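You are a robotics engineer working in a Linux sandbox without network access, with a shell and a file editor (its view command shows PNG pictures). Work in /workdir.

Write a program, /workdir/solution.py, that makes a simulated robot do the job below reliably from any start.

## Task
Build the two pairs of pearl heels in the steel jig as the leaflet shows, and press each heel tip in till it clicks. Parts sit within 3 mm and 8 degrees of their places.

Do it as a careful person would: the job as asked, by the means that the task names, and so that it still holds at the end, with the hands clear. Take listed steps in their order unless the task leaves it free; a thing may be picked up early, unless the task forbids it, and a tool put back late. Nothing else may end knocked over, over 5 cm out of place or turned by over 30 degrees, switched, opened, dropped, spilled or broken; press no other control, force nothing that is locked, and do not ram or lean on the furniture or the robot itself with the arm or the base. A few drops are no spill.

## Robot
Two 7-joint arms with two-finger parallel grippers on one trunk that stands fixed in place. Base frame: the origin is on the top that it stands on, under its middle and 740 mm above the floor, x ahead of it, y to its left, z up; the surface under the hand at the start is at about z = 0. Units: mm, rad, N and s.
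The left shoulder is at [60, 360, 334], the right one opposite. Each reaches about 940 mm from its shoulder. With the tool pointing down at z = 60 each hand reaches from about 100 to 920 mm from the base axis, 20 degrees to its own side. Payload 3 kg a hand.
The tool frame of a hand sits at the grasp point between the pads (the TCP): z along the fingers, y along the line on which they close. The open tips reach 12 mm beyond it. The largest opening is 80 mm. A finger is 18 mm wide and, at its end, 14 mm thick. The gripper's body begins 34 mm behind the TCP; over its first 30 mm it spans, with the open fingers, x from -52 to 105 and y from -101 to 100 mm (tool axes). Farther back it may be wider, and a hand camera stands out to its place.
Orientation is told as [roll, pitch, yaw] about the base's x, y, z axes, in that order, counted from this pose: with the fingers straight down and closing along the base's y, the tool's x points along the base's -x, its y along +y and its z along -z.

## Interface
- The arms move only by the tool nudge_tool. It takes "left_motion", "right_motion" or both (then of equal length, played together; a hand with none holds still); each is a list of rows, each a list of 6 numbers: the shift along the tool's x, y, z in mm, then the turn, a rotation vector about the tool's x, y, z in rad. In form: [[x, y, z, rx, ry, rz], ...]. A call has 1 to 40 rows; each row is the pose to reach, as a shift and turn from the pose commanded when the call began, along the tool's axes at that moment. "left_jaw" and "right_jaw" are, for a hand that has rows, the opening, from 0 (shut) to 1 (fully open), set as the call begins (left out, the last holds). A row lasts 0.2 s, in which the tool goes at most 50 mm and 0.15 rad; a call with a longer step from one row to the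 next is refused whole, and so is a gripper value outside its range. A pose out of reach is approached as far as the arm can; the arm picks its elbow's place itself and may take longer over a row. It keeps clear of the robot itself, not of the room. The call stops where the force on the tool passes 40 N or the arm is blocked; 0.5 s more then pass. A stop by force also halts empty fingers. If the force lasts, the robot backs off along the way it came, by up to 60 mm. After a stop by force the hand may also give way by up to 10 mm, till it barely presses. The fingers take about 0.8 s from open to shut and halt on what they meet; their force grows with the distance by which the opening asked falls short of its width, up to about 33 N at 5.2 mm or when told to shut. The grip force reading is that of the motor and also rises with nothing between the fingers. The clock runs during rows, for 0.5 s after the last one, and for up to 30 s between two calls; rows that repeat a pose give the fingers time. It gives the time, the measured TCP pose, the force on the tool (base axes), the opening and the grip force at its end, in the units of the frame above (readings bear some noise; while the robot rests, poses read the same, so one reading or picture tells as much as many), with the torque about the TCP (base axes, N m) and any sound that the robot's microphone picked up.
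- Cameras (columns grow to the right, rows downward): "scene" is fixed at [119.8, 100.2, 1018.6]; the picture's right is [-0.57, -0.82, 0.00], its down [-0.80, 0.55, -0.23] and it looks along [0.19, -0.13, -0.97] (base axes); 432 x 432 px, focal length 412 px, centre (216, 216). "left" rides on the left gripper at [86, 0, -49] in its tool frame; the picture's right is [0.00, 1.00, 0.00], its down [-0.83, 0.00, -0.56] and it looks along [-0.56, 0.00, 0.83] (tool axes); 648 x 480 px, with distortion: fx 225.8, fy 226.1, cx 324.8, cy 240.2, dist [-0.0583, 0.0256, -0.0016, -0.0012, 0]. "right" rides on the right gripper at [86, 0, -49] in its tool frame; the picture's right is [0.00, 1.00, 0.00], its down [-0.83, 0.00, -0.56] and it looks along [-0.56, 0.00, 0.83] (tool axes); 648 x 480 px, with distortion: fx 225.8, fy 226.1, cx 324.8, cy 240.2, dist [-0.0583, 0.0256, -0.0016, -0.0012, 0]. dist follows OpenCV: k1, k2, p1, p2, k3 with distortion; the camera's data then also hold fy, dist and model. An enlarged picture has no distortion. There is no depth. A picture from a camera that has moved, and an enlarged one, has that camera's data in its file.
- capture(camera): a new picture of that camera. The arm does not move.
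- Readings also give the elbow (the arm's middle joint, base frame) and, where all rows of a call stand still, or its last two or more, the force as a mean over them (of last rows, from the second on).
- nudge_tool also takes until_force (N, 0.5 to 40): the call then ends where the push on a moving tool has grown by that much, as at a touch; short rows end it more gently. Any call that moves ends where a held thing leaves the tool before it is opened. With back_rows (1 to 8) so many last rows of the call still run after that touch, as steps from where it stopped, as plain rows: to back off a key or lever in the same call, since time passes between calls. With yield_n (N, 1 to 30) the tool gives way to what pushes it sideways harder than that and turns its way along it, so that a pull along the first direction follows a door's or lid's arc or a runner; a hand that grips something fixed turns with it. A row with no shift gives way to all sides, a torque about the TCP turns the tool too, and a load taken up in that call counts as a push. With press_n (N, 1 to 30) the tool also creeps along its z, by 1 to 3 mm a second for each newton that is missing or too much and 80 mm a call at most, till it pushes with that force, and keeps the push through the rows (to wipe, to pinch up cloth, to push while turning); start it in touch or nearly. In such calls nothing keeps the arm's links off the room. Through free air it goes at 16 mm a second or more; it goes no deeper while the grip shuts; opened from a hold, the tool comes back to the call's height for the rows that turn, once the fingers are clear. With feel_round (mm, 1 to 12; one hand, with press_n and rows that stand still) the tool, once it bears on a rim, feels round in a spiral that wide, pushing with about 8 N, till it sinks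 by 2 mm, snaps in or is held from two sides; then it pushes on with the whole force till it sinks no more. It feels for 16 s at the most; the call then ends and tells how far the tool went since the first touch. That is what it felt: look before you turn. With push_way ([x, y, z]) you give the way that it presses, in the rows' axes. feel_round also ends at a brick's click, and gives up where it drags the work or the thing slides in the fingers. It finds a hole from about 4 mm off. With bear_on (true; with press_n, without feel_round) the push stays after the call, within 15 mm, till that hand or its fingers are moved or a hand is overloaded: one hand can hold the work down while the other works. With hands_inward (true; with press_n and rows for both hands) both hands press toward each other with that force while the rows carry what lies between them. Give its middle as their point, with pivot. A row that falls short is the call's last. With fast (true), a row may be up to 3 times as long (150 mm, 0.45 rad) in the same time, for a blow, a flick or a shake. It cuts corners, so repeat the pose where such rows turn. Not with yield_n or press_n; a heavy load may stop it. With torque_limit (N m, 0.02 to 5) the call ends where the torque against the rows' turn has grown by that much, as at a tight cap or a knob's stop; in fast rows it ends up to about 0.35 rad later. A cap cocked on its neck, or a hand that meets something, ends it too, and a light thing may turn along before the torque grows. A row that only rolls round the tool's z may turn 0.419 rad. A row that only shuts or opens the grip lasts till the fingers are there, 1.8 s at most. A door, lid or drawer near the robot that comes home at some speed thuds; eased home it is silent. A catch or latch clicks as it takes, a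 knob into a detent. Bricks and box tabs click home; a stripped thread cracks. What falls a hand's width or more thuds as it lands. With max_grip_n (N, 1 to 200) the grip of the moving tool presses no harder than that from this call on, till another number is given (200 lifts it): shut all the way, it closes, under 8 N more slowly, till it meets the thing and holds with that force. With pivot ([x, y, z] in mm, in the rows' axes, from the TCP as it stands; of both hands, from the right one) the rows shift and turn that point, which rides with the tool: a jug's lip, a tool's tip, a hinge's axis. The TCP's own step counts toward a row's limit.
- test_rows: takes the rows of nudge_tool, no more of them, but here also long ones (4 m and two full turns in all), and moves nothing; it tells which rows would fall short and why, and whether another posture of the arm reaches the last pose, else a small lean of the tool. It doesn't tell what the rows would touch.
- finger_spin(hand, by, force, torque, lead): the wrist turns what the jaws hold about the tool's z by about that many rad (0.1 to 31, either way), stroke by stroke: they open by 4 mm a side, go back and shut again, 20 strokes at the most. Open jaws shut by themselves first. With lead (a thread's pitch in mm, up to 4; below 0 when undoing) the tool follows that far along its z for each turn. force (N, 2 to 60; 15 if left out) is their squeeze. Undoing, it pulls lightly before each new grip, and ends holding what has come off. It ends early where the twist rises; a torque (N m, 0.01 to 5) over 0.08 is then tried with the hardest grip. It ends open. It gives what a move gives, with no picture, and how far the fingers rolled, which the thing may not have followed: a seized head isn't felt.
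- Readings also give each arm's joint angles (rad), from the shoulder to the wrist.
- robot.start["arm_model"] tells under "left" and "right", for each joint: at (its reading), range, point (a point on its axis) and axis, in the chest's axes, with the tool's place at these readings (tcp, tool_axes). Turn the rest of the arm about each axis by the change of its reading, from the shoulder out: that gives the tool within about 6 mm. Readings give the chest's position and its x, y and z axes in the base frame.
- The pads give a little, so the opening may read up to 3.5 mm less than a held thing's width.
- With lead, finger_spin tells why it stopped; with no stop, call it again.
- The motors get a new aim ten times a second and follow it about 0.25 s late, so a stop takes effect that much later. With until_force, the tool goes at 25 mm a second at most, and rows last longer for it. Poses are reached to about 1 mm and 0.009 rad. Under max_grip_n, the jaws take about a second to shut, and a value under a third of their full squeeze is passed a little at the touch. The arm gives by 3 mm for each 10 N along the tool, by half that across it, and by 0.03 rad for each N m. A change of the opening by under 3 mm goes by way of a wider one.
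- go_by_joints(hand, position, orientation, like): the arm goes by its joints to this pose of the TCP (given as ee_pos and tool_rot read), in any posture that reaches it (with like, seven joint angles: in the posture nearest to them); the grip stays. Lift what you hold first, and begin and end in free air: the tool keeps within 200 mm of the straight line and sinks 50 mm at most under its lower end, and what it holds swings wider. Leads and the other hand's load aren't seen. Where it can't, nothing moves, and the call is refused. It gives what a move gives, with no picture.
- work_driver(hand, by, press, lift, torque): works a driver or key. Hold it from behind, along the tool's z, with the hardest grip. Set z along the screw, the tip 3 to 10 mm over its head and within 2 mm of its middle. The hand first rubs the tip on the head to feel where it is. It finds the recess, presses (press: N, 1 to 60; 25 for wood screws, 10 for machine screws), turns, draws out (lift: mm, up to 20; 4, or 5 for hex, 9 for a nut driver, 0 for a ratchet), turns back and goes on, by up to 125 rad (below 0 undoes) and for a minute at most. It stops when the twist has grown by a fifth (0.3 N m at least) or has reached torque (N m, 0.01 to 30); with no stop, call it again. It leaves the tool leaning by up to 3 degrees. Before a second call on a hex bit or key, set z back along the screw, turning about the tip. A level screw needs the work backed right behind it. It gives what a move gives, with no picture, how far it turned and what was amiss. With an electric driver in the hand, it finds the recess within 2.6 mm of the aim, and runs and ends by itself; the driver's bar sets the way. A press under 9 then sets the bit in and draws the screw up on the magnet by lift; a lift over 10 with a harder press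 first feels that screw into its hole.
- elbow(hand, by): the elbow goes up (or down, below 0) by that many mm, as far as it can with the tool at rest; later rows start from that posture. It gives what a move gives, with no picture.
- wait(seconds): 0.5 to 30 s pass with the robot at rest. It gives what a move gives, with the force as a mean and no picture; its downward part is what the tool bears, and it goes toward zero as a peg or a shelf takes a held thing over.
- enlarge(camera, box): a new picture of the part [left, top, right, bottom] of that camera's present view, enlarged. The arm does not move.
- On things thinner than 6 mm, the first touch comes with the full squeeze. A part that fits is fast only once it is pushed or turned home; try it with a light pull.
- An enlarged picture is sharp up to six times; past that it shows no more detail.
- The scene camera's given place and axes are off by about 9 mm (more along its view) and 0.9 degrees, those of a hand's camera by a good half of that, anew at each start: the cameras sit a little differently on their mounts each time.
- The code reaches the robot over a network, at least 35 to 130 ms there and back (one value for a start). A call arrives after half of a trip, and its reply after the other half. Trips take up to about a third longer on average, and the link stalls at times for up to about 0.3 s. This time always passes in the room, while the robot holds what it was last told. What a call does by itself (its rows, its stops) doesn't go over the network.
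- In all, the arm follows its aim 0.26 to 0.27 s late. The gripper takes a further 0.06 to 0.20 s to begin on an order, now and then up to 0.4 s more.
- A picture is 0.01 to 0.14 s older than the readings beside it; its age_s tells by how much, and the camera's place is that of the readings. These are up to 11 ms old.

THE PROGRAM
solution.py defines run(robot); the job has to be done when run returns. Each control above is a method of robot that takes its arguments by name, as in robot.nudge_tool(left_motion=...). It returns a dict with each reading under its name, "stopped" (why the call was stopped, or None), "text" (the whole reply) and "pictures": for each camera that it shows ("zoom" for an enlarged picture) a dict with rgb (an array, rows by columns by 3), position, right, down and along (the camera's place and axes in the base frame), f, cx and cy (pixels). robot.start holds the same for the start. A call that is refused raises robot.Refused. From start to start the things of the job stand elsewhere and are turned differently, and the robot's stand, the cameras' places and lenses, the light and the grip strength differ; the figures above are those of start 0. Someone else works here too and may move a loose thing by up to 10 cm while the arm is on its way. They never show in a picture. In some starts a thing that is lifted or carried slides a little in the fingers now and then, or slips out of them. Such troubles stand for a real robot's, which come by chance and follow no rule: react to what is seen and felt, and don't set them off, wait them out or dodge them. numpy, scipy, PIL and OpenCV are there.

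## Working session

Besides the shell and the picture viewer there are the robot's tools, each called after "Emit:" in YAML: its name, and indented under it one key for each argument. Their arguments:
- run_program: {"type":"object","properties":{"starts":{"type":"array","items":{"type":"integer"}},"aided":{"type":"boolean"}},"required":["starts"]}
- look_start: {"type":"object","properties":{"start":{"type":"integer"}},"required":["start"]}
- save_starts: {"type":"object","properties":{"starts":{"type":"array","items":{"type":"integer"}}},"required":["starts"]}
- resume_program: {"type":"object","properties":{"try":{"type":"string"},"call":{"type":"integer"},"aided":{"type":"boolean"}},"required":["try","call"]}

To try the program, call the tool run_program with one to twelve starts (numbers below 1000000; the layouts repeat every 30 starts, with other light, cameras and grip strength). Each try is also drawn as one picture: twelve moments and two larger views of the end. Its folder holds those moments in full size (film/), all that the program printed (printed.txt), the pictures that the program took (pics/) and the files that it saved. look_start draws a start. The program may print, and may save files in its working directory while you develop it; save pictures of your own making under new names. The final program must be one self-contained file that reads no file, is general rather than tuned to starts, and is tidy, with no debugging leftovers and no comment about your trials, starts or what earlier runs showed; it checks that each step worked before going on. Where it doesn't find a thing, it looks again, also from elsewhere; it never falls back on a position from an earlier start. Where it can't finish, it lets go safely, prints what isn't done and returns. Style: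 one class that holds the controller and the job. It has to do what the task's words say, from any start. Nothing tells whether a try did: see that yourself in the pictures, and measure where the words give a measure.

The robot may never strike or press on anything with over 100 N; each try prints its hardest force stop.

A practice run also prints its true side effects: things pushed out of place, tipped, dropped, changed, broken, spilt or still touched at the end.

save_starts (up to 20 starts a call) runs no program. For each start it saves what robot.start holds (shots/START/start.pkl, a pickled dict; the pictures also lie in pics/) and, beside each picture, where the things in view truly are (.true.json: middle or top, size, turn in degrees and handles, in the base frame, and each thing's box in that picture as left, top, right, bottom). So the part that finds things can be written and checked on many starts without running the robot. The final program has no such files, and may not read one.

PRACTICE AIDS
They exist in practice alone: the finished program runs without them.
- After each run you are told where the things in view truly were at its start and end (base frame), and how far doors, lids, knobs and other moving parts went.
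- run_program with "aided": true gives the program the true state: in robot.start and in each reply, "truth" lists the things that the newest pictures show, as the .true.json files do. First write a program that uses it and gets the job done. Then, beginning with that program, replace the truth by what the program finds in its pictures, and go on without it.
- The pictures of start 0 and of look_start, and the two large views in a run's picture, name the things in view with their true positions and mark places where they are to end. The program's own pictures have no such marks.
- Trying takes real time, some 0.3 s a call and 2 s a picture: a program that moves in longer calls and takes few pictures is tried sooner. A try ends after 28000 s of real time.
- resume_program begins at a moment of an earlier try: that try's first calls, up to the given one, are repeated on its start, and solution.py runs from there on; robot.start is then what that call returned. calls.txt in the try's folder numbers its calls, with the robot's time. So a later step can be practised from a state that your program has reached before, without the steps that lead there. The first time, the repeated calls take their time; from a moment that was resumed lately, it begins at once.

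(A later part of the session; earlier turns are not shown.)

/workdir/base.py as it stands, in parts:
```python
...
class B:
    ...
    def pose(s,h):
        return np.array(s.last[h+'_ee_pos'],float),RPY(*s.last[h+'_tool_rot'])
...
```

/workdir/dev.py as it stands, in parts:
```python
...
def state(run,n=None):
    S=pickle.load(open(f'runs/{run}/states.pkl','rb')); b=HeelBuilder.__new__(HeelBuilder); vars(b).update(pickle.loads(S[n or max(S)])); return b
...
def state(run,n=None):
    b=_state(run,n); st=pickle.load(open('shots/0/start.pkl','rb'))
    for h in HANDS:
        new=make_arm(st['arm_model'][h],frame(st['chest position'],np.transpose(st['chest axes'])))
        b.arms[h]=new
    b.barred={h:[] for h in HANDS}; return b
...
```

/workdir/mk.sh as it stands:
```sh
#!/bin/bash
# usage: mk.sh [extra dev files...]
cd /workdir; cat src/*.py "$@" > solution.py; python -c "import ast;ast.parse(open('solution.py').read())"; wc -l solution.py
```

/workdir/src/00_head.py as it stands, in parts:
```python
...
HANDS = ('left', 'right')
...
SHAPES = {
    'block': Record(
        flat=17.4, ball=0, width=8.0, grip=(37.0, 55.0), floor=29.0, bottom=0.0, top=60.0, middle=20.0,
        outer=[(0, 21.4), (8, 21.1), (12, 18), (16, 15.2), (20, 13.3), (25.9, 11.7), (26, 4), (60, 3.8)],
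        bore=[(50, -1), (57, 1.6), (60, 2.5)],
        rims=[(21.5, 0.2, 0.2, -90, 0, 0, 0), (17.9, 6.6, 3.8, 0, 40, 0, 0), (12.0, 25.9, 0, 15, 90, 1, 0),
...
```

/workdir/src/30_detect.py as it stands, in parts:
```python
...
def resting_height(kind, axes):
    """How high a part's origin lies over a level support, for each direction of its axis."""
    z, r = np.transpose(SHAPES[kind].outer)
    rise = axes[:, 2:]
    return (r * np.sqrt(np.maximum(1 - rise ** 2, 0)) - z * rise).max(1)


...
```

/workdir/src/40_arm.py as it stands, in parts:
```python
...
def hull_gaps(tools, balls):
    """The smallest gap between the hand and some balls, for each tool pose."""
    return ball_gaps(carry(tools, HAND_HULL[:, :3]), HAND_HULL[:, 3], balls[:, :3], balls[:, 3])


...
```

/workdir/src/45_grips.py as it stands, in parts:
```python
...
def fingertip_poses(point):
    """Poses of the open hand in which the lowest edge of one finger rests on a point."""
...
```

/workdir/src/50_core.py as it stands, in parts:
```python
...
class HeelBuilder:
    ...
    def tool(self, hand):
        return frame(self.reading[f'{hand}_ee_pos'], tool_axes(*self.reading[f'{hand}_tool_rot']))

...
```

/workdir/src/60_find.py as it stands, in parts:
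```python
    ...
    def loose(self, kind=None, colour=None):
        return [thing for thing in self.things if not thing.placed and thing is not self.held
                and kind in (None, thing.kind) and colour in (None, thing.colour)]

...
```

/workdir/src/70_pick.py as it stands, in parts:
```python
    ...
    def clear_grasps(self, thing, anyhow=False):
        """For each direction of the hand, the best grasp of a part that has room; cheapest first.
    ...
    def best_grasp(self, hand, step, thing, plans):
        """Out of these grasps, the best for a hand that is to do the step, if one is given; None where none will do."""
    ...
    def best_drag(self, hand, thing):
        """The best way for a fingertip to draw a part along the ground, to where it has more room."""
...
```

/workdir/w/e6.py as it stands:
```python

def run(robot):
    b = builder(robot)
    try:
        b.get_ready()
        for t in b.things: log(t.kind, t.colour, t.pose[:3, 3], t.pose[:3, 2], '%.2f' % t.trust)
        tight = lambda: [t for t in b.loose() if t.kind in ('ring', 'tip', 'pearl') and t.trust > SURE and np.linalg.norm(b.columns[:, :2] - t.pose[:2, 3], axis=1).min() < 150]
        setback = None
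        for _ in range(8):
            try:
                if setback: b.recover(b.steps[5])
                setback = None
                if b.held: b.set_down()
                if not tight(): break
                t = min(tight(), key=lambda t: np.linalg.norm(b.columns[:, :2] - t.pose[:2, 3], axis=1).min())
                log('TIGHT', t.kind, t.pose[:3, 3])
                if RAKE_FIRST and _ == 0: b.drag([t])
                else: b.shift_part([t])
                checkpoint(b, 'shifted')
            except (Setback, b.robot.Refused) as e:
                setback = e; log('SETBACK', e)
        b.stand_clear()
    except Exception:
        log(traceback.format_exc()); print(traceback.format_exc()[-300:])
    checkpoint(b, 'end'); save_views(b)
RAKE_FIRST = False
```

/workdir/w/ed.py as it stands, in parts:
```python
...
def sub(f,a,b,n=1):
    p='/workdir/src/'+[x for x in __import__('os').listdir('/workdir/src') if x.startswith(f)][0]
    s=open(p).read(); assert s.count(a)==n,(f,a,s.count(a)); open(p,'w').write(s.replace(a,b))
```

```bash
cd /workdir && cat src/40_arm.py src/10_geom.py
```

```text
# ---------------------------------------------------------------- arm, hand and room
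# The robot is modelled by balls (x, y, z, radius), the room by boxes and upright cylinders.

def finger_balls(opening):
    tip = [(x, y, z, 2.0) for x in (-7, 0, 7) for y in (2, 7, 12) for z in (10, 3, -4)]
    shank = [(x, y, z, 5.5) for x in (-5, 5) for y, z in ((11, -11), (15, -19), (20, -27))]
    one = np.array(tip + shank) + (0, opening / 2, 0, 0)
    return np.vstack([one, one * (1, -1, 1, 1)])


HAND_BALLS = np.array(
    [(x * (1 - 0.3 * (abs(y) > 90)), y, -41, 7) for x in (-14, 0, 14) for y in np.linspace(-94, 94, 19)]
    + [(0, y, z, 23) for y in np.linspace(-79, 79, 9) for z in (-60, -88)]
    + [(x, y, z, 8) for x in (-45, -32) for y in (-10, 0, 10) for z in (-53, -77)]
    + [(92, y, -63, 20) for y in (-4, 4)] + [(65, 0, -78, 9), (45, 0, -88, 9)]
    + [(0, 0, z, 48) for z in (-135, -175, -215, -250)] + [(0, y, -132, 26) for y in (-72, 72)], float)
HAND_HULL = np.array([(0, -81, -50, 26), (0, 81, -50, 26), (0, -40, -55, 28), (0, 40, -55, 28), (-30, 0, -55, 30),
                      (82, 0, -60, 25), (0, -51, 4, 15), (0, 51, 4, 15), (0, 0, -130, 58), (0, 0, -210, 64)], float)
TRUNK_BALLS = np.array([(0, 0, z, 42) for z in range(60, 1100, 40)] + [(0, 0, 15, 52)], float)


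def hand_screens(opening):
    """Boxes, in the tool's frame, that hide things from the hand's camera."""
    side = opening / 2
    boxes = [((-9.6, side - 0.5, -7), (9.6, side + 15, 12.6)), ((-11, side + 5, -18), (11, side + 22, -5)),
             ((-11, side + 10, -40), (11, side + 29, -17))]
    boxes += [((a[0], -b[1], a[2]), (b[0], -a[1], b[2])) for a, b in boxes]
    return np.array(boxes + [((-23, -103, -110), (23, 103, -33))], float)


def make_arm(model, chest):
    """Joint axes and balls of one arm at its start posture."""
    points, axes = carry(chest, np.array(model['point'])), unit(model['axis']) @ chest[:3, :3].T
    tool = chest @ frame(model['tcp'], Rotation.from_matrix(np.transpose(model['tool_axes'])).as_matrix())
    shoulder, elbow, wrist = points[1], points[3], points[5]
    upper, fore = unit(points[2] - shoulder), axes[4] * np.sign(axes[4] @ (wrist - elbow))
    balls = [(0, shoulder * (1, 1, 0) + (x, 0, z), r)
             for x, z, r in ((-2, 41, 101), (-60, 30, 95), (0, 95, 102), (0, 165, 68), (0, 220, 58), (0, 285, 62))]
    balls += [(1, shoulder + axes[1] * side, r) for side, r in ((-62, 70), (0, 80), (62, 70))]
    balls += [(2, shoulder + upper * along, 68) for along in (70, 130, 190, 250)]
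    balls += [(3, elbow + axes[3] * side, 60) for side in (-52, 52)]
    balls += [(5, wrist - fore * back + axes[5] * side, r) for back, side, r in (
        (340, 0, 60), (280, 0, 56), (225, 0, 54), (165, 45, 42), (110, 72, 36), (55, 80, 40), (0, 78, 52))]
    balls += [(6, wrist, 54), (6, (wrist + tool[:3, 3] - WRIST * tool[:3, 2]) / 2, 52)]
    link, centre, radius = (np.array(column) for column in zip(*balls))
    low, high = np.transpose(model['range'])
    twists = np.zeros((7, 4, 4))
    twists[:, :3, :3], twists[:, :3, 3] = np.cross(np.eye(3), axes[:, None]), np.cross(points, axes)
    return Record(at=np.array(model['at']), low=low, high=high, points=points, axes=axes, twists=twists, tool=tool,
                  base=shoulder * (1, 1, 0), link=link, centre=centre, radius=radius.astype(float), yaw_sign=np.sign(axes[0, 2]))


def link_poses(arm, joints):
    """How each link (n, 8) has moved from the start posture."""
    angles = (joints - arm.at)[..., None, None]
    turns = np.eye(4) + np.sin(angles) * arm.twists + (1 - np.cos(angles)) * (arm.twists @ arm.twists)
    links = np.tile(np.eye(4), (len(joints), 8, 1, 1))
    for k in range(7):
        links[:, k + 1] = links[:, k] @ turns[:, k]
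    return links


def tool_pose(arm, joints):
    return link_poses(arm, np.atleast_2d(joints))[:, 7] @ arm.tool


def arm_balls(arm, joints):
    """Centres of the arm's balls (n, m, 3) and the tool's poses."""
    links = link_poses(arm, np.atleast_2d(joints))
    moved = links[:, arm.link]
    return np.einsum('nmij,mj->nmi', moved[..., :3, :3], arm.centre) + moved[..., :3, 3], links[:, 7] @ arm.tool


def solve_joints(arm, goals, joints, rounds=16, margin=0.06):
    """Joint angles for the goals, from the given ones on, and which goals they reach."""
    joints = np.array(joints, float)
    for _ in range(rounds + 1):
        links = link_poses(arm, joints)
        tool = links[:, 7] @ arm.tool
        error = np.c_[(goals[..., :3, 3] - tool[:, :3, 3]) / 300,
                      turn_vector(goals[..., :3, :3] @ np.swapaxes(tool[:, :3, :3], 1, 2))]
        if abs(error).max() < 2e-4:
            break
        axes = np.einsum('nkij,kj->nki', links[:, :7, :3, :3], arm.axes)
        points = np.einsum('nkij,kj->nki', links[:, :7, :3, :3], arm.points) + links[:, :7, :3, 3]
        columns = np.concatenate([np.cross(axes, tool[:, None, :3, 3] - points) / 300, axes], 2)
        for _ in range(2):
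            step = (columns @ np.linalg.solve(np.swapaxes(columns, 1, 2) @ columns + 4e-4 * np.eye(6), error[..., None]))[..., 0]
            stuck = ((joints <= arm.low + margin) & (step < 0)) | ((joints >= arm.high - margin) & (step > 0))
            if not stuck.any():
                break
            columns = columns * ~stuck[..., None]
        step /= np.maximum(1, abs(step).max(1, keepdims=True) / 0.5)
        joints = np.clip(joints + step, arm.low + margin, arm.high - margin)
    return joints, np.linalg.norm(error, axis=1) < 3e-3


def joint_seeds(arm, tools, swivel):
    """Rough joint angles for tool poses, with the elbow swung aside by `swivel`."""
    wrist = tools[:, :3, 3] - WRIST * tools[:, :3, 2] - arm.base
    reach = np.hypot(wrist[:, 0], wrist[:, 1])
    seeds = np.zeros((len(tools), 7))
    seeds[:, 1] = np.interp(reach, (150, 400, 750), (-0.2, 0.2, 1.1)) - np.clip(wrist[:, 2] - 330, 0, 400) / 450
    seeds[:, 3] = np.interp(np.linalg.norm(wrist - (0, 0, 334), axis=1), (200, 450, 720), (2.95, 2.25, 0.8))
    seeds[:, 0], seeds[:, 2] = arm.yaw_sign * np.arctan2(wrist[:, 1], wrist[:, 0]) - swivel, swivel
    seeds[:, 5] = np.pi - seeds[:, 1] - seeds[:, 3]
    axes = tool_pose(arm, seeds)[:, :3, :3]
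    spin = arm.yaw_sign * np.arctan2(dot(tools[:, :3, 0], axes[..., 1]), dot(tools[:, :3, 0], axes[..., 0]))
    middle = (arm.low[6] + arm.high[6]) / 2
    seeds[:, 6] = (spin - middle + np.pi) % (2 * np.pi) - np.pi + middle
    return np.clip(seeds, arm.low + 0.1, arm.high - 0.1)


def strain(arm, joints):
    """A cost for postures near the joints' ends, stretched out or twisted."""
    slack = np.minimum(joints - arm.low, arm.high - joints)
    return (12 * (np.maximum(0.4 - slack, 0) ** 2).sum(1) + 4 * np.maximum(1.1 - joints[:, 3], 0) ** 2
            + 0.15 * abs(joints[:, 2]) + 0.1 * abs(joints[:, 4]))


def robot_balls(arm, joints):
    """Arm and hand as few balls: centres (n, m, 3), radii and the link of each."""
    centres, tools = arm_balls(arm, joints)
    return (np.concatenate([centres, carry(tools, HAND_HULL[:, :3])], 1), np.r_[arm.radius, HAND_HULL[:, 3]],
            np.r_[arm.link, np.full(len(HAND_HULL), 7)])


def ball_gaps(centres, radii, others, other_radii):
    """The smallest gap between two sets of balls, for each posture."""
    squares = dot(centres, centres)[..., None] + dot(others, others)[..., None, :] - 2 * centres @ np.swapaxes(others, -1, -2)
    return (np.sqrt(np.maximum(squares, 0)) - radii[:, None] - other_radii).min((-1, -2))


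def hull_gaps(tools, balls):
    """The smallest gap between the hand and some balls, for each tool pose."""
    return ball_gaps(carry(tools, HAND_HULL[:, :3]), HAND_HULL[:, 3], balls[:, :3], balls[:, 3])


def box(pose, low, high):
    low, high = np.array(low, float), np.array(high, float)
    return Record(pose=pose @ frame((low + high) / 2), half=(high - low) / 2, round=False)


def cylinder(pose, radius, low, high):
    return Record(pose=pose @ frame(UP * (low + high) / 2), half=np.array([radius, radius, (high - low) / 2]), round=True)


def solids_of(kind, pose):
    if kind == 'keeper':
        return [box(pose, -KEEPER_HALF, KEEPER_HALF)]
    tiers = {'block': [(21.7, 0, 10), (18.5, 10, 16), (14.5, 16, 21), (12.5, 21, SHOULDER), (4, SHOULDER, TUBE_TOP)],
             'ring': [(12.5, -3.75, 3.75)], 'pearl': [(15, -7, 7), (12.5, -13, 13)],
             'tip': [(9, -5.5, 6), (1.6, -17.4, -5.5)]}[kind]
    return [cylinder(pose, *tier) for tier in tiers]


def balls_of(kind):
    """Balls that stand for a carried thing, in its own frame."""
    if kind == 'keeper':
        return np.array([(x, y, 0, 6) for x in (-21, 0, 21) for y in np.linspace(-141, 141, 19)], float)
    return np.array({'block': [(14 * np.cos(a), 14 * np.sin(a), 7, 8) for a in np.arange(8) * np.pi / 4],
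                     'ring': [(8 * np.cos(a), 8 * np.sin(a), 0, 4.5) for a in np.arange(8) * np.pi / 4],
                     'pearl': [(0, 0, 0, 15)], 'tip': [(0, 0, 0, 10), (0, 0, -14, 3.5)]}[kind], float)


def room_gaps(solids, centres, radii, floor=0.0, most=40.0):
    """The smallest gap between balls (n, m, 3) and the solids or a floor, for each of the n; `most` at the most."""
    points, radii = np.ascontiguousarray(centres.reshape(-1, 3).T), np.tile(radii, len(centres))
    gaps = np.minimum(points[2] - radii - floor, most)
    low, high = points - radii - most, points + radii + most
    lowest, highest = low.min(1), high.max(1)
    for solid in solids:
        middle, extent = solid.pose[:3, 3], abs(solid.pose[:3, :3]) @ solid.half
        if (middle + extent < lowest).any() or (middle - extent > highest).any():
            continue
        near = np.flatnonzero((low[2] < middle[2] + extent[2]) & (low[1] < middle[1] + extent[1]) & (high[1] > middle[1] - extent[1])
                              & (low[0] < middle[0] + extent[0]) & (high[0] > middle[0] - extent[0]))
        local = abs(solid.pose[:3, :3].T @ (points[:, near] - middle[:, None]))
        excess = np.array([np.hypot(local[0], local[1]), local[2]]) - solid.half[1:, None] if solid.round else local - solid.half[:, None]
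        distance = np.sqrt((np.maximum(excess, 0) ** 2).sum(0)) + np.minimum(excess.max(0), 0)
        gaps[near] = np.minimum(gaps[near], distance - radii[near])
    return gaps.reshape(len(centres), -1).min(1)


def fixtures(jig):
    """What stands fixed on the mat and behind it: jig, tip rack, pegs, the keeper's spacers and the leaflet."""
    leaflet = jig @ frame((170, -14, 0), turn((0, 0.35, 0)))
    solids = [box(jig, (-46, -150, 0), (36, 150, POCKET_FLOOR)), box(jig, (-30, -116, 0), (30, 116, POCKET_RIM)),
              box(jig, (-122, -95, 0), (-98, 95, 21)), box(leaflet, (0, -218, 0), (12, 218, 285))]
    for y in (POST_Y, -POST_Y):
        solids += [cylinder(jig @ frame((0, y, 0)), 8, 0, POST_SHOULDER), cylinder(jig @ frame((0, y, 0)), 4, 0, POST_TOP),
                   box(jig, (95, np.sign(y) * 112 - 5, 0), (135, np.sign(y) * 112 + 5, SPACER_TOP))]
    return solids + [cylinder(jig @ frame((-105, y, 0)), 3.2, 0, 17) for y in (-280, -210, 210, 280)]


def robot_feet(arms):
    return [cylinder(np.eye(4), 52, 0, 20), cylinder(np.eye(4), 42, 0, 400)] + [
        solid for arm in arms for solid in (cylinder(frame(arm.base), 73, 0, 30), cylinder(frame(arm.base), 60, 0, 200),
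                                            box(frame(arm.base), (-150, -95, 0), (20, 95, 20)))]


def mat_solid(jig):
    return box(jig, np.r_[-MAT_HALF, 0], np.r_[MAT_HALF, MAT_TOP])


def surroundings(jig):
    """The back of the leaflet, the wall and the bench beside the mat."""
    return [box(jig, (262, -232, 0), (370, 204, 262)),
            box(jig, (370, -1500, 0), (900, 1500, 1500)), box(jig, (30, 540, 0), (400, 1500, 230)),
            box(jig, (-400, 500, 0), (400, 1500, 15))]


def line_of_poses(start, goal, stride):
    """Poses along a straight move, the start left out."""
    shift, spin = goal[:3, 3] - start[:3, 3], turn_vector(goal[:3, :3] @ start[:3, :3].T)
    count = int(np.ceil(max(np.linalg.norm(shift) / stride, np.linalg.norm(spin) / 0.1, 1)))
    shares = np.arange(1, count + 1)[:, None] / count
    return frame(start[:3, 3] + shares * shift, turn(shares * spin) @ start[:3, :3])


def joint_line(arm, start, goal):
    """Postures along a straight move of the joints, some 20 mm apart at the hand."""
    places = tool_pose(arm, np.linspace(start, goal, 7))[:, :3, 3]
    length = np.linalg.norm(np.diff(places, axis=0), axis=1).sum() + 110 * abs(goal - start)[4:].sum()
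    return np.linspace(start, goal, int(length / 20) + 3)


def short_legs(arm, start, goal):
    """A straight move of the joints, cut up so that the tool keeps near a straight line in each leg."""
    places = tool_pose(arm, np.linspace(start, goal, 9))[:, :3, 3]
    bow = np.linalg.norm(places - np.linspace(places[0], places[-1], 9), axis=1).max()
    if bow < 130 and places[:, 2].min() > min(places[0, 2], places[-1, 2]) - 30:
        return [goal]
    return short_legs(arm, start, (start + goal) / 2) + short_legs(arm, (start + goal) / 2, goal)


def via_postures(arm, start, goal):
    """Raised, drawn back, opened and swung ahead variants of the postures between two."""
    vias = []
    for between in np.linspace(start, goal, 5):
        for back, unfold, ahead in ((0.15, 0, 0), (0.35, 0, 0), (0.7, 0, 0), (0.5, -0.4, 0), (0, 0.3, 0), (0.2, 0.3, 0),
                                    (0.3, 0.8, 0), (0.9, 0.3, 0), (0, 0, 0.25), (0.25, 0, 0.25), (0.6, 0, 0.6)):
            raised = between - np.array([ahead * np.sign(between[0] + between[2]), back, 0, unfold, 0, -back - unfold, 0])
            level = np.array([raised[0] + raised[2], raised[1], 0, raised[3], 0, np.pi - raised[1] - raised[3], raised[6]])
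            vias += [raised, level]
    return np.clip(vias, arm.low + 0.15, arm.high - 0.15)


def viewing_pose(mount, point, offset, yaw):
    """The tool pose that puts the camera at `offset` from a point and shows that point clear of the fingers."""
    level = tool_axes(yaw=yaw)
    sight = mount[:3, :3] @ unit((0, -0.2, 1))
    axes = swing(level @ sight, -unit(offset)) @ level
    return frame(point + offset - axes @ mount[:3, 3], axes)


# ---------------------------------------------------------------- geometry

def unit(v):
    v = np.asarray(v, float)
    return v / np.maximum(np.linalg.norm(v, axis=-1, keepdims=True), 1e-12)


def dot(a, b):
    return np.einsum('...i,...i->...', a, b)


def turn(vector):
    """Rotation matrices of rotation vectors."""
    return Rotation.from_rotvec(np.array(vector, float)).as_matrix()


def turn_vector(matrix):
    """Rotation vectors of rotation matrices."""
    sine = (matrix - np.swapaxes(matrix, -1, -2))[..., (2, 0, 1), (1, 2, 0)] / 2
    angle = np.arctan2(np.linalg.norm(sine, axis=-1), (np.trace(matrix, axis1=-2, axis2=-1) - 1) / 2)
    if angle.max() > 3.1:
        return Rotation.from_matrix(np.array(matrix)).as_rotvec()
    return unit(sine) * angle[..., None]


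def angle_between(a, b):
    return np.arccos(np.clip(dot(unit(a), unit(b)), -1, 1))


def swing(a, b):
    """The shortest rotation that takes direction a to direction b."""
    axis = np.cross(a, b)
    if np.linalg.norm(axis) < 1e-9:
        axis = np.cross(a, [0.6, 0.48, 0.64])
    return turn(unit(axis) * angle_between(a, b))


def frame(position=(0, 0, 0), rotation=None):
    """A pose as a 4 x 4 matrix; stacks of positions or rotations give stacks of poses."""
    position = np.asarray(position, float)
    rotation = np.eye(3) if rotation is None else np.asarray(rotation, float)
    pose = np.zeros(np.broadcast_shapes(position.shape[:-1], rotation.shape[:-2]) + (4, 4))
    pose[..., :3, :3], pose[..., :3, 3], pose[..., 3, 3] = rotation, position, 1
    return pose


def inverse(pose):
    return np.linalg.inv(pose)


def carry(pose, points):
    """Points (..., n, 3) given in a pose's own frame, in the outer frame."""
    return points @ np.swapaxes(pose[..., :3, :3], -1, -2) + pose[..., None, :3, 3]


def shifted(pose, shift):
    moved = pose.copy()
    moved[..., :3, 3] += shift
    return moved


def spins(count):
    return frame(rotation=turn(np.arange(count)[:, None] * 2 * np.pi / count * UP))


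def spun_toward(pose, side):
    """The pose turned about its own z axis till its y axis comes nearest to a direction."""
    x, y, _ = side @ pose[:3, :3]
    return pose @ frame(rotation=turn(UP * np.arctan2(-x, y)))


def tool_axes(roll=0.0, pitch=0.0, yaw=0.0):
    return Rotation.from_euler('xyz', [roll, pitch, yaw]).as_matrix() @ TOOL_DOWN


def sphere_directions(count):
    k = np.arange(count) + 0.5
    z = 1 - 2 * k / count
    azimuth = k * np.pi * (3 - np.sqrt(5))
    return np.c_[np.sqrt(1 - z * z) * np.cos(azimuth), np.sqrt(1 - z * z) * np.sin(azimuth), z]
```

```bash
cd /workdir && cat src/60_find.py src/80_place.py src/90_job.py; cat dev.py
```

```text
    # ------------------------------------------------------------ keeping track of the loose things

    def loose(self, kind=None, colour=None):
        return [thing for thing in self.things if not thing.placed and thing is not self.held
                and kind in (None, thing.kind) and colour in (None, thing.colour)]

    def forget(self, things):
        self.things = [thing for thing in self.things if not any(thing is other for other in things)]

    def examine(self, hand, point, radius, kinds=tuple(SHAPES), supports=None):
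        """Look closely for a part round a point and note it. Returns it, with the picture as its view, or None."""
        supports = supports or [mat_solid(self.jig)]
        view = self.look(hand, point, radius + 22 + 12 * (kinds == ('block',)))
        fixed = fixtures(self.jig) + robot_feet(self.arms.values()) + [
            solid for thing in self.things if thing.placed or thing.kind == 'keeper' for solid in solids_of(thing.kind, thing.pose)]
        found = identify(view, point, radius, kinds, supports, fixed)
        if found is None:
            return None
        middle = middle_of(found.kind, found.pose)
        rivals = [thing for thing in self.loose() if thing.kind in SHAPES and np.linalg.norm(
            (middle_of(thing.kind, thing.pose) - middle)[:2]) < 17]
        if any(thing.kind != found.kind and thing.merit > found.merit and support(view, thing.kind, thing.pose, 0.5) > 0.4 for thing in rivals):
            return None
        self.forget(rivals)
        found.turn_known = shows_turn(view, found.kind, found.pose)
        for thing in rivals:
            unmoved = thing.kind == found.kind and np.linalg.norm(thing.pose[:3, 3] - found.pose[:3, 3]) < 3
            if unmoved and thing.turn_known and not shows_turn(view, thing.kind, thing.pose):
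                found.pose, found.turn_known = spun_toward(found.pose, thing.pose[:3, 1]), True
        found.colour, found.placed, found.view = colour_of(view, found, self.mat[hand]), False, view
        found.supports, found.tries = supports, max([thing.tries for thing in rivals], default=0)
        found.range = np.linalg.norm(view.pose[:3, 3] - middle)
        self.things.append(found)
        return found

    def look_closer(self, things):
        """Measure from near by those of the parts that have been seen only from afar. Tells whether there were any."""
        distant = [thing for thing in things if thing.range > 240]
        for thing in distant:
            middle, thing.range = middle_of(thing.kind, thing.pose), 0
            if self.stand_over(self.hand, middle, 190, (0.3, 0, 1), spread=0.8):
                self.scan(self.hand, middle, 110)
                self.forget([] if self.examine(self.hand, middle, 12, (thing.kind,), thing.supports) else [thing])
        return bool(distant)

    def scan(self, hand, point, radius):
        """Bring the list of loose parts up to date round a point."""
        view = self.look(hand, point, radius)
        standing = robot_feet(self.arms.values())
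        for thing in self.loose():
            middle = middle_of(thing.kind, thing.pose)
            corners = middle + np.array([(20, 0, 0), (-20, 0, 0), (0, 20, 0), (0, -20, 0)])
            if thing.kind in SHAPES and unhidden(view, corners).all() and support(view, thing.kind, thing.pose, 0.8) < 0.3:
                column, row = project(view, middle).astype(int)
                if not outline_mask(view, self.kit_solids(thing) + standing, 10)[row, column]:
                    self.forget([thing])
        examined = []
        for pixel in busy_spots(view, self.jig, self.kit_solids() + standing):
            spot = on_level(view, pixel, 15)
            if abs(spot - point)[:2].max() > radius or any(np.linalg.norm(spot - other) < 12 for other in self.blemishes):
                continue
            if not outline_mask(view, examined, 5)[pixel[1], pixel[0]]:
                found = self.examine(hand, spot, 26)
                if found:
                    examined += solids_of(found.kind, found.pose)
                else:
                    self.blemishes.append(spot)

    def missing(self):
        """The kinds and colours of which the kit has more than are accounted for."""
        sure = [(thing.kind, thing.colour) for thing in self.things if thing.trust > SURE]
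        return [sort for sort, count in KIT.items() if sure.count(sort) < count]

    def survey(self, hand, side=UP, near=None):
        """Scan the bench, field by field, till the kit is complete; first round the point `near`."""
        self.blemishes = []
        fields = carry(self.jig, np.array([(x, y, 10.0) for k, y in enumerate((-337, -112, 112, 337)) for x in (-190, 55)[::1 - 2 * (k % 2)]]))
        if near is not None:
            near = np.r_[near[:2], 10.0]
            fields = np.vstack([near, fields[np.argsort(np.linalg.norm(fields - near, axis=1))]])
        for point in fields:
            if self.missing() and self.stand_over(hand, point, 340, side):
                self.scan(hand, point, 160)

    def search_tops(self, hand, side):
        """Look for missing parts on top of the jig, the keeper and the rack, where a scan takes no notice of them."""
        base, nest, rack = fixtures(self.jig)[:3]
        keepers = [solids_of('keeper', thing.pose)[0] for thing in self.things if thing.kind == 'keeper']
        for top in [base, rack] + [solids_of('keeper', thing.pose)[0] for thing in self.loose('keeper')]:
            supports = [mat_solid(self.jig), base, nest, rack] + keepers
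            if self.missing() and self.stand_over(hand, top.pose[:3, 3], 300, side):
                ys = np.linspace(20 - top.half[1], top.half[1] - 20, int(top.half[1] / 24))
                for point in carry(top.pose, np.outer(ys, (0, 1, 0))):
                    kinds = tuple({kind for kind, _ in self.missing()})
                    point[2] = ground_height(supports, point[None])[0] + 8
                    found = kinds and self.examine(hand, point, np.hypot(top.half[0], 26), kinds, supports)
                    if found and found.trust < SURE:
                        self.forget([found])

    def take_stock(self, near=None):
        """Look over the bench till the kit is complete, if need be from several sides and with both hands."""
        hands = sorted(self.mat, key=lambda hand: hand != self.hand)
        for count, side in enumerate(SURVEY_SIDES):
            if not self.missing():
                return
            if count:
                self.forget([thing for kind, _ in self.missing() for thing in self.loose(kind)])
            self.use(hands[count % len(hands)])
            self.survey(self.hand, side, near)
            self.search_tops(self.hand, side)

    def find_keeper(self, hand):
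        for side in ((-0.3, 0, 1), (-0.2, 0.5, 1), (-0.2, -0.5, 1)):
            point = carry(self.jig, np.array([(90, 0, 25.0)]))[0]
            if self.stand_over(hand, point, 360, side):
                found = locate_keeper(self.look(hand, point, 230), self.jig)
                if found:
                    self.forget(self.loose('keeper'))
                    found.colour, found.placed, found.trust, found.tries = 'blue', False, 1.0, 0
                    self.things.append(found)
                    return found
        raise Setback('the keeper is not found')

    # ------------------------------------------------------------ putting in place

    def study_load(self, hand):
        """Measure how the held thing sits in the fingers."""
        thing, tool = self.held, self.tool(hand)
        expected = tool @ thing.grip
        point = carry(tool, np.array([(45, 0, 8)]))[0] if thing.kind == 'keeper' else middle_of(thing.kind, expected)
        view = self.look(hand, point, 60 if thing.kind == 'keeper' else VIEW_RADIUS[thing.kind])
        lean = (0.02 if thing.kind in ('block', 'tip') else 0.1, 0.1)
        slides = [shifted(expected, UP * slide) for slide in (0, -3, -6)]
        spin = 0 if shows_turn(view, thing.kind, expected) else 0.002
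        pose, share = refine(view, MODELS[thing.kind], slides, held_near(expected, (3, 1, 3), lean, spin, tool[:3, 1]))
        grip = inverse(tool) @ pose
        log('load', thing.kind, 'share %.2f' % share, grip[:3, 3], 'd', (grip - thing.grip)[:3, 3], 'turn', turn_vector(grip[:3, :3] @ thing.grip[:3, :3].T) * 1000)
        view.fits = [(thing.kind, pose)]
        if share < 0.35:
            thing.grip_known = False
            raise Setback(f'the {thing.kind} does not sit in the fingers as it should')
        thing.grip = grip

    def study_seat(self, hand, step):
        """Where the step's part has to go, as the hand's camera sees the jig, or the keeper and the tube."""
        target = self.target(step)
        if step.kind == 'keeper':
            return target
        kind, base = ('jig', self.jig) if step.kind == 'block' else ('keeper', self.steps[4].thing.pose)
        view = self.look(hand, self.jig[:3, 3] + self.jig[:3, 1] * step.y + UP * (POCKET_RIM if kind == 'jig' else 60), 75)
        pose, share = refine(view, MODELS[kind], base, held_near(base, 1, 0.001, 0.002), (2,) + FINE)
        error = (pose - base)[:3, 3] * (share > 0.35)
        view.fits = [(kind, pose)]
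        log('base', kind, 'share %.2f' % share, error)
        if step.kind == 'block':
            return shifted(target, error)
        block = shifted(self.steps[POCKET_YS.index(step.y)].thing.pose, error)
        model = model_above('block', TUBE_TOP - 0.5 - min(step.entry, 15) * (step.kind != 'tip'))
        pose, share = refine(view, model, block, held_near(block, (1, 1, 0.02), 0.0002, 0.001), FINE)
        log('seat', 'share %.2f' % share, (pose - block)[:3, 3])
        view.fits.append(('block', pose))
        return shifted(target, error + (pose - block)[:3, 3] * (share > 0.4))

    def insert(self, hand, step, tool):
        """Lower the held thing into its seat, trying lightly round about where it meets the rim. Tells whether it is in."""
        key = carry(self.held.grip, UP[None] * lowest_point(step.kind))[0]
        inside, through = max(step.entry - 1.9, step.entry / 2), max(step.entry - 5, -1)

        def offset(pose):
            return (self.tool(hand) - pose)[:3] @ np.r_[key, 1]

        aim = self.approach(hand, tool, UP, step.entry + np.array([11, 8, 5, 2.5]), key)
        for count in range(PECKS):
            aside = 0.3 * np.sqrt(count) * np.array([np.cos(2.4 * count), np.sin(2.4 * count), 0])
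            heights = np.r_[step.entry + 2.5, np.arange(step.entry + 2.5, through, -1.2), through]
            self.nudge(hand, [shifted(aim, aside + UP * height) for height in heights], until_force=4 + count / 5)
            log('peck', step.kind, count, offset(tool) - UP * step.entry)
            if offset(tool)[2] < inside:
                break
            aim = shifted(aim, (aside - offset(tool)) * (1, 1, 0) / (count + 4))
        else:
            self.nudge(hand, [self.aim[hand]] * 2, press_n=6, feel_round=2, push_way=(-UP @ self.aim[hand][:3, :3]).tolist())
            self.aim[hand] = self.tool(hand)
            if offset(tool)[2] > inside:
                return False
        play = {'block': 0.8, 'tip': 7.0}.get(step.kind, 2.5)
        for force in (7, 12):
            if offset(tool)[2] > play:
                self.glide(hand, shifted(self.aim[hand], -UP * (offset(tool)[2] + 1)), 2.5, until_force=force)
        log('in', offset(tool))
        return offset(tool)[2] < play + 1.5

    def put(self, step):
        """Bring the held thing to its place and let go."""
        hand, thing = self.hand, self.held
        for studied in (False, True):
            plan = self.best_placing(hand, step, thing, thing.grip, self.joints(hand))
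            if not np.isfinite(plan.cost):
                raise Setback(f'the {step.kind} cannot be put in as it is held')
            self.hover(hand, plan)
            if not studied:
                self.study_load(hand)

        def tool_for(target):
            if step.kind in ('block', 'keeper'):
                return max(placings(step.kind, target, thing.grip), key=lambda tool: tool[:3, 1] @ plan.tool[:3, 1])
            return spun_toward(target, (plan.tool @ thing.grip)[:3, 1]) @ inverse(thing.grip)

        for _ in range(2):
            if self.glide(hand, shifted(tool_for(self.target(step)), UP * (step.entry + 15)), 5, until_force=8):
                raise Setback(f'the way down for the {step.kind} is not free')
            self.study_load(hand)
            if self.insert(hand, step, tool_for(self.study_seat(hand, step))):
                self.held = None
                self.forget([thing])
                self.set_fingers(hand, width_of(step.kind) + 9)
                self.glide(hand, shifted(self.aim[hand], UP * (100 if step.kind == 'keeper' else 45)), 12)
                return
        thing.grip_known = False
        raise Setback(f'the {step.kind} does not go in')

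    def seen_in_place(self, hand, step):
        """Whether the hand's camera shows the step's part in its place; a tip may still stand proud."""
        target = self.target(step)
        view = self.look(hand, middle_of(step.kind, target), VIEW_RADIUS[step.kind] + 5)
        model = model_above('block', 3) if step.kind == 'block' else MODELS[step.kind]
        starts = [shifted(target, UP * rise) for rise in ((0, 3, 6) if step.kind in ('tip', 'keeper') else (0, 2))]
        pose, share = refine(view, model, starts, held_near(target, (0.5, 0.5, 5), 0.05, 0.05))
        shift, lean = (pose - target)[:3, 3], angle_between(pose[:3, 2], UP)
        view.fits = [(step.kind, pose)]
        log('placed', step.kind, 'share %.2f' % share, shift, 'lean %.3f' % lean)
        return (share > 0.38 and np.linalg.norm(shift[:2]) < 2.8 and -2.8 < shift[2] < (8 if step.kind == 'tip' else 2.5)
                and lean < (0.035 if step.kind in ('block', 'keeper') else 0.12))

    def confirm(self, step, from_here):
        """Look whether the step's part is in its place, if need be from several sides, and note it there."""
        hand, target = self.hand, self.target(step)
        seen = from_here and self.seen_in_place(hand, step)
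        self.rise(hand)
        for side in ((-0.7, 0.2, 1), (-0.2, -0.6, 1)):
            distance = 280 if step.kind == 'keeper' else 170
            seen = seen or (self.stand_over(hand, middle_of(step.kind, target), distance, side) and self.seen_in_place(hand, step))
        if seen:
            step.thing = Record(kind=step.kind, colour=step.colour, pose=target, placed=True, trust=1.0)
            self.forget(self.loose('keeper') if step.kind == 'keeper' else [])
            self.things.append(step.thing)
        return seen

    def press(self, step):
        """Press a tip with the shut fingers till it clicks home."""
        hand = self.hand
        tools = self.target(step) @ frame(UP * (SHAPES['tip'].top + 12)) @ spins(12) @ frame(rotation=TOOL_DOWN)
        k = self.travel_to_best(hand, shifted(tools, UP * 45), self.postures(hand, tools)[1])
        if k is None:
            raise Setback('the tip cannot be reached')
        self.set_fingers(hand, 0)
        for force in (20, 28, 36):
            aim = self.approach(hand, tools[k], UP, (20, 15, 11))
            self.glide(hand, shifted(aim, -UP * 14), 1.2, until_force=force)
            clicked, rest = 'snap' in self.reading.get('heard', ''), (self.tool(hand) - tools[k])[2, 3]
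            log('press', force, (self.tool(hand) - tools[k])[:3, 3], clicked)
            self.glide(hand, shifted(aim, UP * 22), 6)
            if -3 < rest < (2.5 if clicked else 1.2 * (force > 30)):
                step.done = True
                return self.rise(hand)
        raise Setback('the tip does not click home')

    # ------------------------------------------------------------ the job

    def jig_guesses(self):
        """Where the jig seems to be: to the scene camera, as the arms stand and with both parked, then to the hands."""
        picture = self.reading['pictures']['scene']
        yield spot_jig(make_view(picture, camera_pose(picture)))[1]
        for hand in HANDS:
            self.use(hand)
        picture = self.robot.capture(camera='scene')['pictures']['scene']
        yield spot_jig(make_view(picture, camera_pose(picture)))[1]
        for hand, y in zip(HANDS, (200, -200)):
            self.use(hand)
            if self.stand_over(hand, np.array([350, y, 0]), 480):
                yield spot_jig(self.look(hand, np.array([350, y, 0]), 450))[1]

    def get_ready(self):
        """Find the jig, calibrate the hands' cameras on it and take stock of the bench."""
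        for self.jig in self.jig_guesses():
            for hand in HANDS:
                self.rise(hand, 380)
            for hand in HANDS[::-1 if self.jig[1, 3] > 0 else 1]:
                self.use(hand)
                self.calibrate(hand)
                log(hand, hand in self.mat, self.jig[:3, 3], turn_vector(self.jig[:3, :3]) * 1000)
            if self.mat:
                self.use(self.hand if self.hand in self.mat else next(iter(self.mat)))
                self.find_keeper(self.hand)
                return self.take_stock()
        raise Setback('the jig is not found')

    def attempt(self, step):
        """Go on with a step from where it stands."""
        if self.held and (self.held.kind, self.held.colour) != (step.kind, step.colour):
            self.set_down()
        if step.thing is None and self.held is None:
            self.fetch(step)
            checkpoint(self, 'taken')
        if self.held:
            self.put(step)
            if not self.confirm(step, True):
                raise Setback(f'the {step.colour} {step.kind} is not seen in its place')
        if step.thing and step.kind == 'tip':
            self.press(step)
        step.done = step.thing is not None

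    def recover(self, step):
        """After a setback: get the hand clear, put down what it holds badly, and look for whatever has gone astray."""
        hand, place = self.hand, self.tool(self.hand)[:3, 3]
        lost = self.held if self.opening(hand) < 2 else None
        if lost:
            self.forget([lost])
            self.held = None
        self.rise(hand)
        if self.held:
            self.held.setbacks += 1
            if self.held.setbacks > 1 or not self.held.grip_known:
                self.set_down()
            return
        if lost and step.thing is None and np.linalg.norm((place - self.target(step)[:3, 3])[:2]) < 60:
            self.confirm(step, False)
        self.take_stock(place)

    def carry_out(self, step):
        """Work at a step till it is done; a setback is followed by a new attempt."""
        setback, self.barred = None, {hand: [] for hand in HANDS}
        for _ in range(ATTEMPTS):
            try:
                if setback:
                    self.recover(step)
                setback = None
                self.attempt(step)
            except (Setback, self.robot.Refused) as trouble:
                setback = trouble
                log('SETBACK', trouble)
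                print(f'Setback: {trouble}.')
            if step.done:
                return
        raise Setback(f'the {step.colour} {step.kind} could not be put in')

    def stand_clear(self):
        """Put down whatever is held and park the arms."""
        try:
            if self.hand:
                self.rise(self.hand)
            if self.held:
                self.set_down()
            for hand in sorted(HANDS, key=lambda one: one == self.hand):
                self.use(hand)
        except (Setback, self.robot.Refused) as trouble:
            print(f'The hands are not quite clear: {trouble}.')

    def build(self):
        try:
            self.get_ready()
            for step in self.steps:
                self.carry_out(step)
        except (Setback, self.robot.Refused) as trouble:
            print(f'Stopped: {trouble}.')
        self.stand_clear()
        left = [f'{step.colour} {step.kind}' for step in self.steps if not step.done]
        print(f'Not done: {", ".join(left)}.' if left else 'Both pairs of heels are built, and all four tips are pressed home.')


def run(robot):
    HeelBuilder(robot).build()
import glob,pickle
exec(''.join(open(f).read() for f in sorted(glob.glob('/workdir/src/*.py'))))
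M0=turn([-0.4688,-0.4677,1.5205])
def oldview(z,p,R,off=(-4.32,.49,6.34),rv=(-.0025,.0015,.0042)):
    tool=frame(p,R)
    return Record(rgb=z['rgb'],f=z['f'],centre=np.array([z['cx'],z['cy']])-.5,pose=tool@frame(np.array([86,0,-49.])+off,M0@turn(rv)),tool=None,screens=[],blurs={})
def draw(view,model,pose,im=None,S=1,reach=.3):
    if im is None: im=cv2.resize(view.rgb[:,:,::-1],None,fx=S,fy=S,interpolation=cv2.INTER_CUBIC)
    m=measure(view,model,pose[None],reach)
    for (u,v),o,c in zip((project(view,m.points)+.5)*S-.5,m.offset,m.clarity):
        cv2.circle(im,(int(round(u*16)),int(round(v*16))),22,(0,255,0) if c>.4 and abs(o)<.5*reach else (0,0,255),-1,cv2.LINE_AA,4)
    return im
def grid(ims,n,out,flip=True,scale=1):
    H=max(i.shape[0] for i in ims);W=max(i.shape[1] for i in ims)
    ims=[cv2.copyMakeBorder(np.ascontiguousarray(i[::-1,::-1] if flip else i),0,H-i.shape[0],0,W-i.shape[1],0) for i in ims]
    while len(ims)%n: ims.append(np.zeros_like(ims[0]))
    im=np.vstack([np.hstack(ims[i:i+n]) for i in range(0,len(ims),n)])
    cv2.imwrite(out,im if scale==1 else cv2.resize(im,None,fx=scale,fy=scale,interpolation=cv2.INTER_AREA))
def load_survey(run):
    d=pickle.load(open(run+'/log.pkl','rb')); S=[v for k,h,v,t in d['log'] if k=='survey']; T={}
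    for k,h,v,t in d['log']:
        if t:
            for cam in (t.values() if isinstance(t,dict) else [t]):
                for x in (cam['things'] if isinstance(cam,dict) else cam): T[(x['name'],tuple(x['centre']))]=x
    return d['jig'],S,list(T.values())
def solid_lines(view,solids,im):
    for s in solids:
        m=outline_mask(view,[s],0).astype(np.uint8)
        cv2.drawContours(im,cv2.findContours(m,cv2.RETR_LIST,cv2.CHAIN_APPROX_NONE)[0],-1,(0,255,255),1)
    return im
ARMS=[Record(base=np.array([60.,y,0])) for y in (360,-360)]
KIND={'heel block':'block','crystal ring':'ring','pearl':'pearl','heel tip':'tip','keeper plate':'keeper','heel leaflet':'leaflet'}
def kind_of(name): return [v for k,v in KIND.items() if k in name][:1] and [v for k,v in KIND.items() if k in name][0] or name
def load_views(run):
    d=pickle.load(open(f'runs/{run}/views.pkl','rb'))
    for v in d['views']: v.rgb=cv2.imdecode(v.jpg,1)
    return d
def show(views,out,n=3,scale=1,reach=.35):
    ims=[]
    for v in views:
        im=v.rgb[:,:,::-1].copy()
        for k,p in getattr(v,'fits',[]): im=draw(v,MODELS[k],p,im,reach=reach)
        im=np.ascontiguousarray(im[::-1,::-1]); cv2.putText(im,'%d %s'%(v.n,v.by),(8,30),0,.9,(255,255,0),2); ims.append(im); v.blurs={}
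    grid(ims,n,out,flip=False,scale=scale)
def log(*a): print(*a)
def state(run,n=None):
    S=pickle.load(open(f'runs/{run}/states.pkl','rb')); b=HeelBuilder.__new__(HeelBuilder); vars(b).update(pickle.loads(S[n or max(S)])); return b
np.set_printoptions(precision=2,suppress=True,linewidth=200)
def checkpoint(*a): pass
_state=state
def state(run,n=None):
    b=_state(run,n); st=pickle.load(open('shots/0/start.pkl','rb'))
    for h in HANDS:
        new=make_arm(st['arm_model'][h],frame(st['chest position'],np.transpose(st['chest axes'])))
        b.arms[h]=new
    b.barred={h:[] for h in HANDS}; return b
_state2=state
def state(run,n=None):
    b=_state2(run,n); b.columns=np.vstack([np.c_[arm.centre, arm.radius][arm.link == 0] for arm in b.arms.values()])
    for t in b.things: t.turn_known=True
    return b
```

```bash
cd /workdir && cat w/ed.py && cat > w/p.py <<'E'
from ed import sub
sub('45', "(-1.05, -0.95, -0.85, -0.7, -0.4, 0, 0.3, 0.45)", "(1.0, 0.9, 0.8, 0.65, 0.4, 0, -0.3, -0.45)")
sub('70', "tools = fingertip_poses(np.r_[middle[:2], 2 * middle[2] - ground])", "tools = fingertip_poses(np.r_[middle[:2], thing.pose[2, 3] + resting_height(thing.kind, -thing.pose[None, :3, 2])[0]])")
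E
cd w && python p.py; cd ..; grep -n "def resting_height" -A14 src/*.py; grep -n "def ground_height" -A12 src/*.py; grep -n "def middle_of" -A5 src/*.py; ls -t w | head -20; grep -v "^  " runs/021_start4/log.txt | tail -12
```

```text
import sys
def sub(f,a,b,n=1):
    p='/workdir/src/'+[x for x in __import__('os').listdir('/workdir/src') if x.startswith(f)][0]
    s=open(p).read(); assert s.count(a)==n,(f,a,s.count(a)); open(p,'w').write(s.replace(a,b))
src/30_detect.py:14:def resting_height(kind, axes):
src/30_detect.py-15-    """How high a part's origin lies over a level support, for each direction of its axis."""
src/30_detect.py-16-    z, r = np.transpose(SHAPES[kind].outer)
src/30_detect.py-17-    rise = axes[:, 2:]
src/30_detect.py-18-    return (r * np.sqrt(np.maximum(1 - rise ** 2, 0)) - z * rise).max(1)
src/30_detect.py-19-
src/30_detect.py-20-
src/30_detect.py-21-def resting(kind, supports, slack):
src/30_detect.py-22-    """A prior for fit(): the part rests on the supports, to within `slack` mm."""
src/30_detect.py-23-    def equations(poses):
src/30_detect.py-24-        rows = np.zeros((len(poses), 1, 6))
src/30_detect.py-25-        rows[:, 0, 2] = 1 / slack
src/30_detect.py-26-        height = ground_height(supports, poses[:, :3, 3]) + resting_height(kind, poses[:, :3, 2])
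src/30_detect.py-27-        return rows, (height - poses[:, 2, 3])[:, None] / slack
src/30_detect.py-28-    return equations
src/30_detect.py:5:def ground_height(supports, points):
src/30_detect.py-6-    """The height of the table, or of the highest of these level boxes, under each point."""
src/30_detect.py-7-    heights = np.zeros(len(points))
src/30_detect.py-8-    for solid in supports:
src/30_detect.py-9-        inside = (abs((points - solid.pose[:3, 3]) @ solid.pose[:3, :2]) < solid.half[:2]).all(1)
src/30_detect.py-10-        heights = np.maximum(heights, inside * (solid.pose[2, 3] + solid.half[2]))
src/30_detect.py-11-    return heights
src/30_detect.py-12-
src/30_detect.py-13-
src/30_detect.py-14-def resting_height(kind, axes):
src/30_detect.py-15-    """How high a part's origin lies over a level support, for each direction of its axis."""
src/30_detect.py-16-    z, r = np.transpose(SHAPES[kind].outer)
src/30_detect.py-17-    rise = axes[:, 2:]
src/30_detect.py:41:def middle_of(kind, pose):
src/30_detect.py-42-    return pose[..., :3, 3] + pose[..., :3, 2] * (SHAPES[kind].middle if kind in SHAPES else 0)
src/30_detect.py-43-
src/30_detect.py-44-
src/30_detect.py-45-def pixel_scale(view, point):
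src/30_detect.py-46-    """Pixels for each mm at a point."""
p.py
b.py
a.py
e6.py
R.npy
blocks.pkl
C.pkl
e5.py
ed.py
probe.pkl
spy.py
e2.py
e4.py
e3.py
show.py
plan.py
res.py
id.py
e1.py
med.py
rake inf right [0. 1. 0.] [ 0.81  0.   -0.58] [134.82 443.21   3.73]
SETBACK there is no way to take the silver ring
TIGHT ring [134.82 443.21   3.73]
rake inf right [0. 1. 0.] [ 0.81  0.   -0.58] [134.82 443.21   3.73]
SETBACK there is no way to take the silver ring
TIGHT ring [134.82 443.21   3.73]
rake inf right [0. 1. 0.] [ 0.81  0.   -0.58] [134.82 443.21   3.73]
SETBACK there is no way to take the silver ring
TIGHT ring [134.82 443.21   3.73]
rake inf right [0. 1. 0.] [ 0.81  0.   -0.58] [134.82 443.21   3.73]
SETBACK there is no way to take the silver ring
== CHECKPOINT 76 end cpu 101
```

```bash
cd /workdir && export OMP_NUM_THREADS=1 OPENBLAS_NUM_THREADS=1; cat > w/a.py <<'E'
from dev import *
import time
for run in ('021_start4','021_start3','019_start6','019_start12'):
    b=state(run)
    for t in b.loose():
        if t.kind in SHAPES and np.linalg.norm(b.columns[:, :2] - t.pose[:2, 3], axis=1).min() < 170:
            print(run,t.kind,t.colour,t.pose[:3,3],t.pose[:3,2],'%.2f'%t.trust,np.linalg.norm(b.columns[:, :2] - t.pose[:2, 3], axis=1).min())
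            for h in HANDS:
                t0=time.time(); p=b.best_drag(h,t)
                print('  ',h,p.cost, *( (p.shift,p.tool[:3,3],p.tool[:3,2],p.joints,hull_gaps(p.tool[None],b.columns)) if np.isfinite(p.cost) else ()),'%.1fs'%(time.time()-t0))
                g=b.best_grasp(h,None,t,b.clear_grasps(t,True)); print('   grasp',g and (g.cost,g.tool[:3,2],hull_gaps(g.tool[None],b.columns)))
E
./py w/a.py
```

```text
021_start4 block pink [186.59 345.36   9.08] [0. 0. 1.] 0.70 127.33097432604298
   left 6.4300063544952835 [ 22.5  -38.97   0.  ] [183.94 390.61  83.14] [-0.83 -0.15 -0.54] [-0.2  -0.32 -0.    2.9  -0.02  1.56 -0.02] [14.7] 3.5s
   grasp (np.float64(4.974752561306508), array([-0.82,  0.06, -0.57]), array([22.36]))
   right 5.899473229881261 [ 22.5  -38.97   0.  ] [176.13 301.31  83.14] [-0.79  0.29 -0.54] [0.73 0.69 0.55 1.71 0.79 1.04 1.04] [14.41] 2.8s
   grasp (np.float64(4.71211855081184), array([-0.82,  0.06, -0.57]), array([22.36]))
021_start4 ring silver [134.82 443.21   3.73] [0. 0. 1.] 0.46 111.83622515196028
   left 7.5044542541244335 [31.82 31.82  0.  ] [103.71 476.15  21.49] [-0.54 -0.64 -0.54] [-1.02 -0.1  -0.    2.93 -0.13  1.31 -0.05] [1.5] 0.5s
   grasp None
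   right inf 0.1s
   grasp None
021_start4 ring gold [175.14 264.03   9.09] [-0.52  0.03  0.85] 0.65 149.81335623366633
   left 1.9316455344076846 [-22.5  -38.97   0.  ] [154.67 223.89  32.85] [-0.62  0.36 -0.7 ] [-0.27 -0.51  1.18  2.9   0.56  1.4  -0.24] [30.87] 4.2s
   grasp (np.float64(15.708433770853032), array([-0.51,  0.26, -0.82]), array([2.19]))
   right 0.9536010326084865 [-22.5  -38.97   0.  ] [175.24 219.03  33.04] [-0.61  0.   -0.8 ] [0.91 0.54 0.34 1.89 0.51 1.04 0.9 ] [30.21] 4.2s
   grasp (np.float64(7.612804890692366), array([-0.36,  0.23, -0.9 ]), array([16.19]))
021_start3 ring silver [ 183.63 -323.17   12.75] [-0. -0.  1.] 0.72 128.90532500425084
   left 4.347883971522903 [11.65 43.47  0.  ] [ 193.75 -279.26   31.26] [-0.71  0.12 -0.7 ] [0.95 0.84 0.32 1.4  0.44 1.4  0.86] [12.4] 1.3s
   grasp None
   right 5.263997784047615 [11.65 43.47  0.  ] [ 193.75 -279.26   31.26] [-0.71  0.12 -0.7 ] [-0.53 -0.42  0.87  2.98  0.57  1.34 -0.06] [12.4] 2.1s
   grasp None
019_start6 ring silver [  80.82 -494.97    4.2 ] [-0.09 -0.01  1.  ] 0.57 136.54938598509474
   left inf 0.2s
   grasp None
   right 1.4014016495835389 [ -0. -45.   0.] [ 125.82 -500.2    22.83] [ 0.    0.84 -0.54] [-1.37 -0.04  0.02  2.85  0.19  1.33  0.07] [23.35] 3.7s
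   grasp (np.float64(11.2429092746427), array([-0.42,  0.67, -0.61]), array([9.99]))
019_start12 ring gold [ 192.21 -308.42   12.71] [-0.  0.  1.] 0.77 141.81992460807137
   left 0.9507249861409092 [ 31.82 -31.82   0.  ] [ 194.55 -263.42   31.23] [-0.72  0.   -0.7 ] [0.88 0.73 0.36 1.61 0.53 1.22 0.91] [25.7] 2.3s
   grasp (np.float64(7.600095355698314), array([-0.49, -0.08, -0.87]), array([11.56]))
   right 1.3553968939421273 [11.65 43.47  0.  ] [ 212.52 -348.92   30.47] [-0.79 -0.29 -0.54] [ 0.23 -0.07 -0.01  2.84 -0.12  1.37 -0.05] [30.34] 3.5s
   grasp (np.float64(8.221325312568872), array([-0.76, -0.12, -0.64]), array([14.94]))
```

```bash
cd /workdir && sed -i 's/RAKE_FIRST = False/RAKE_FIRST = True/' w/e6.py && ./mk.sh w/spy.py w/e6.py
```

```text
2202 solution.py
```

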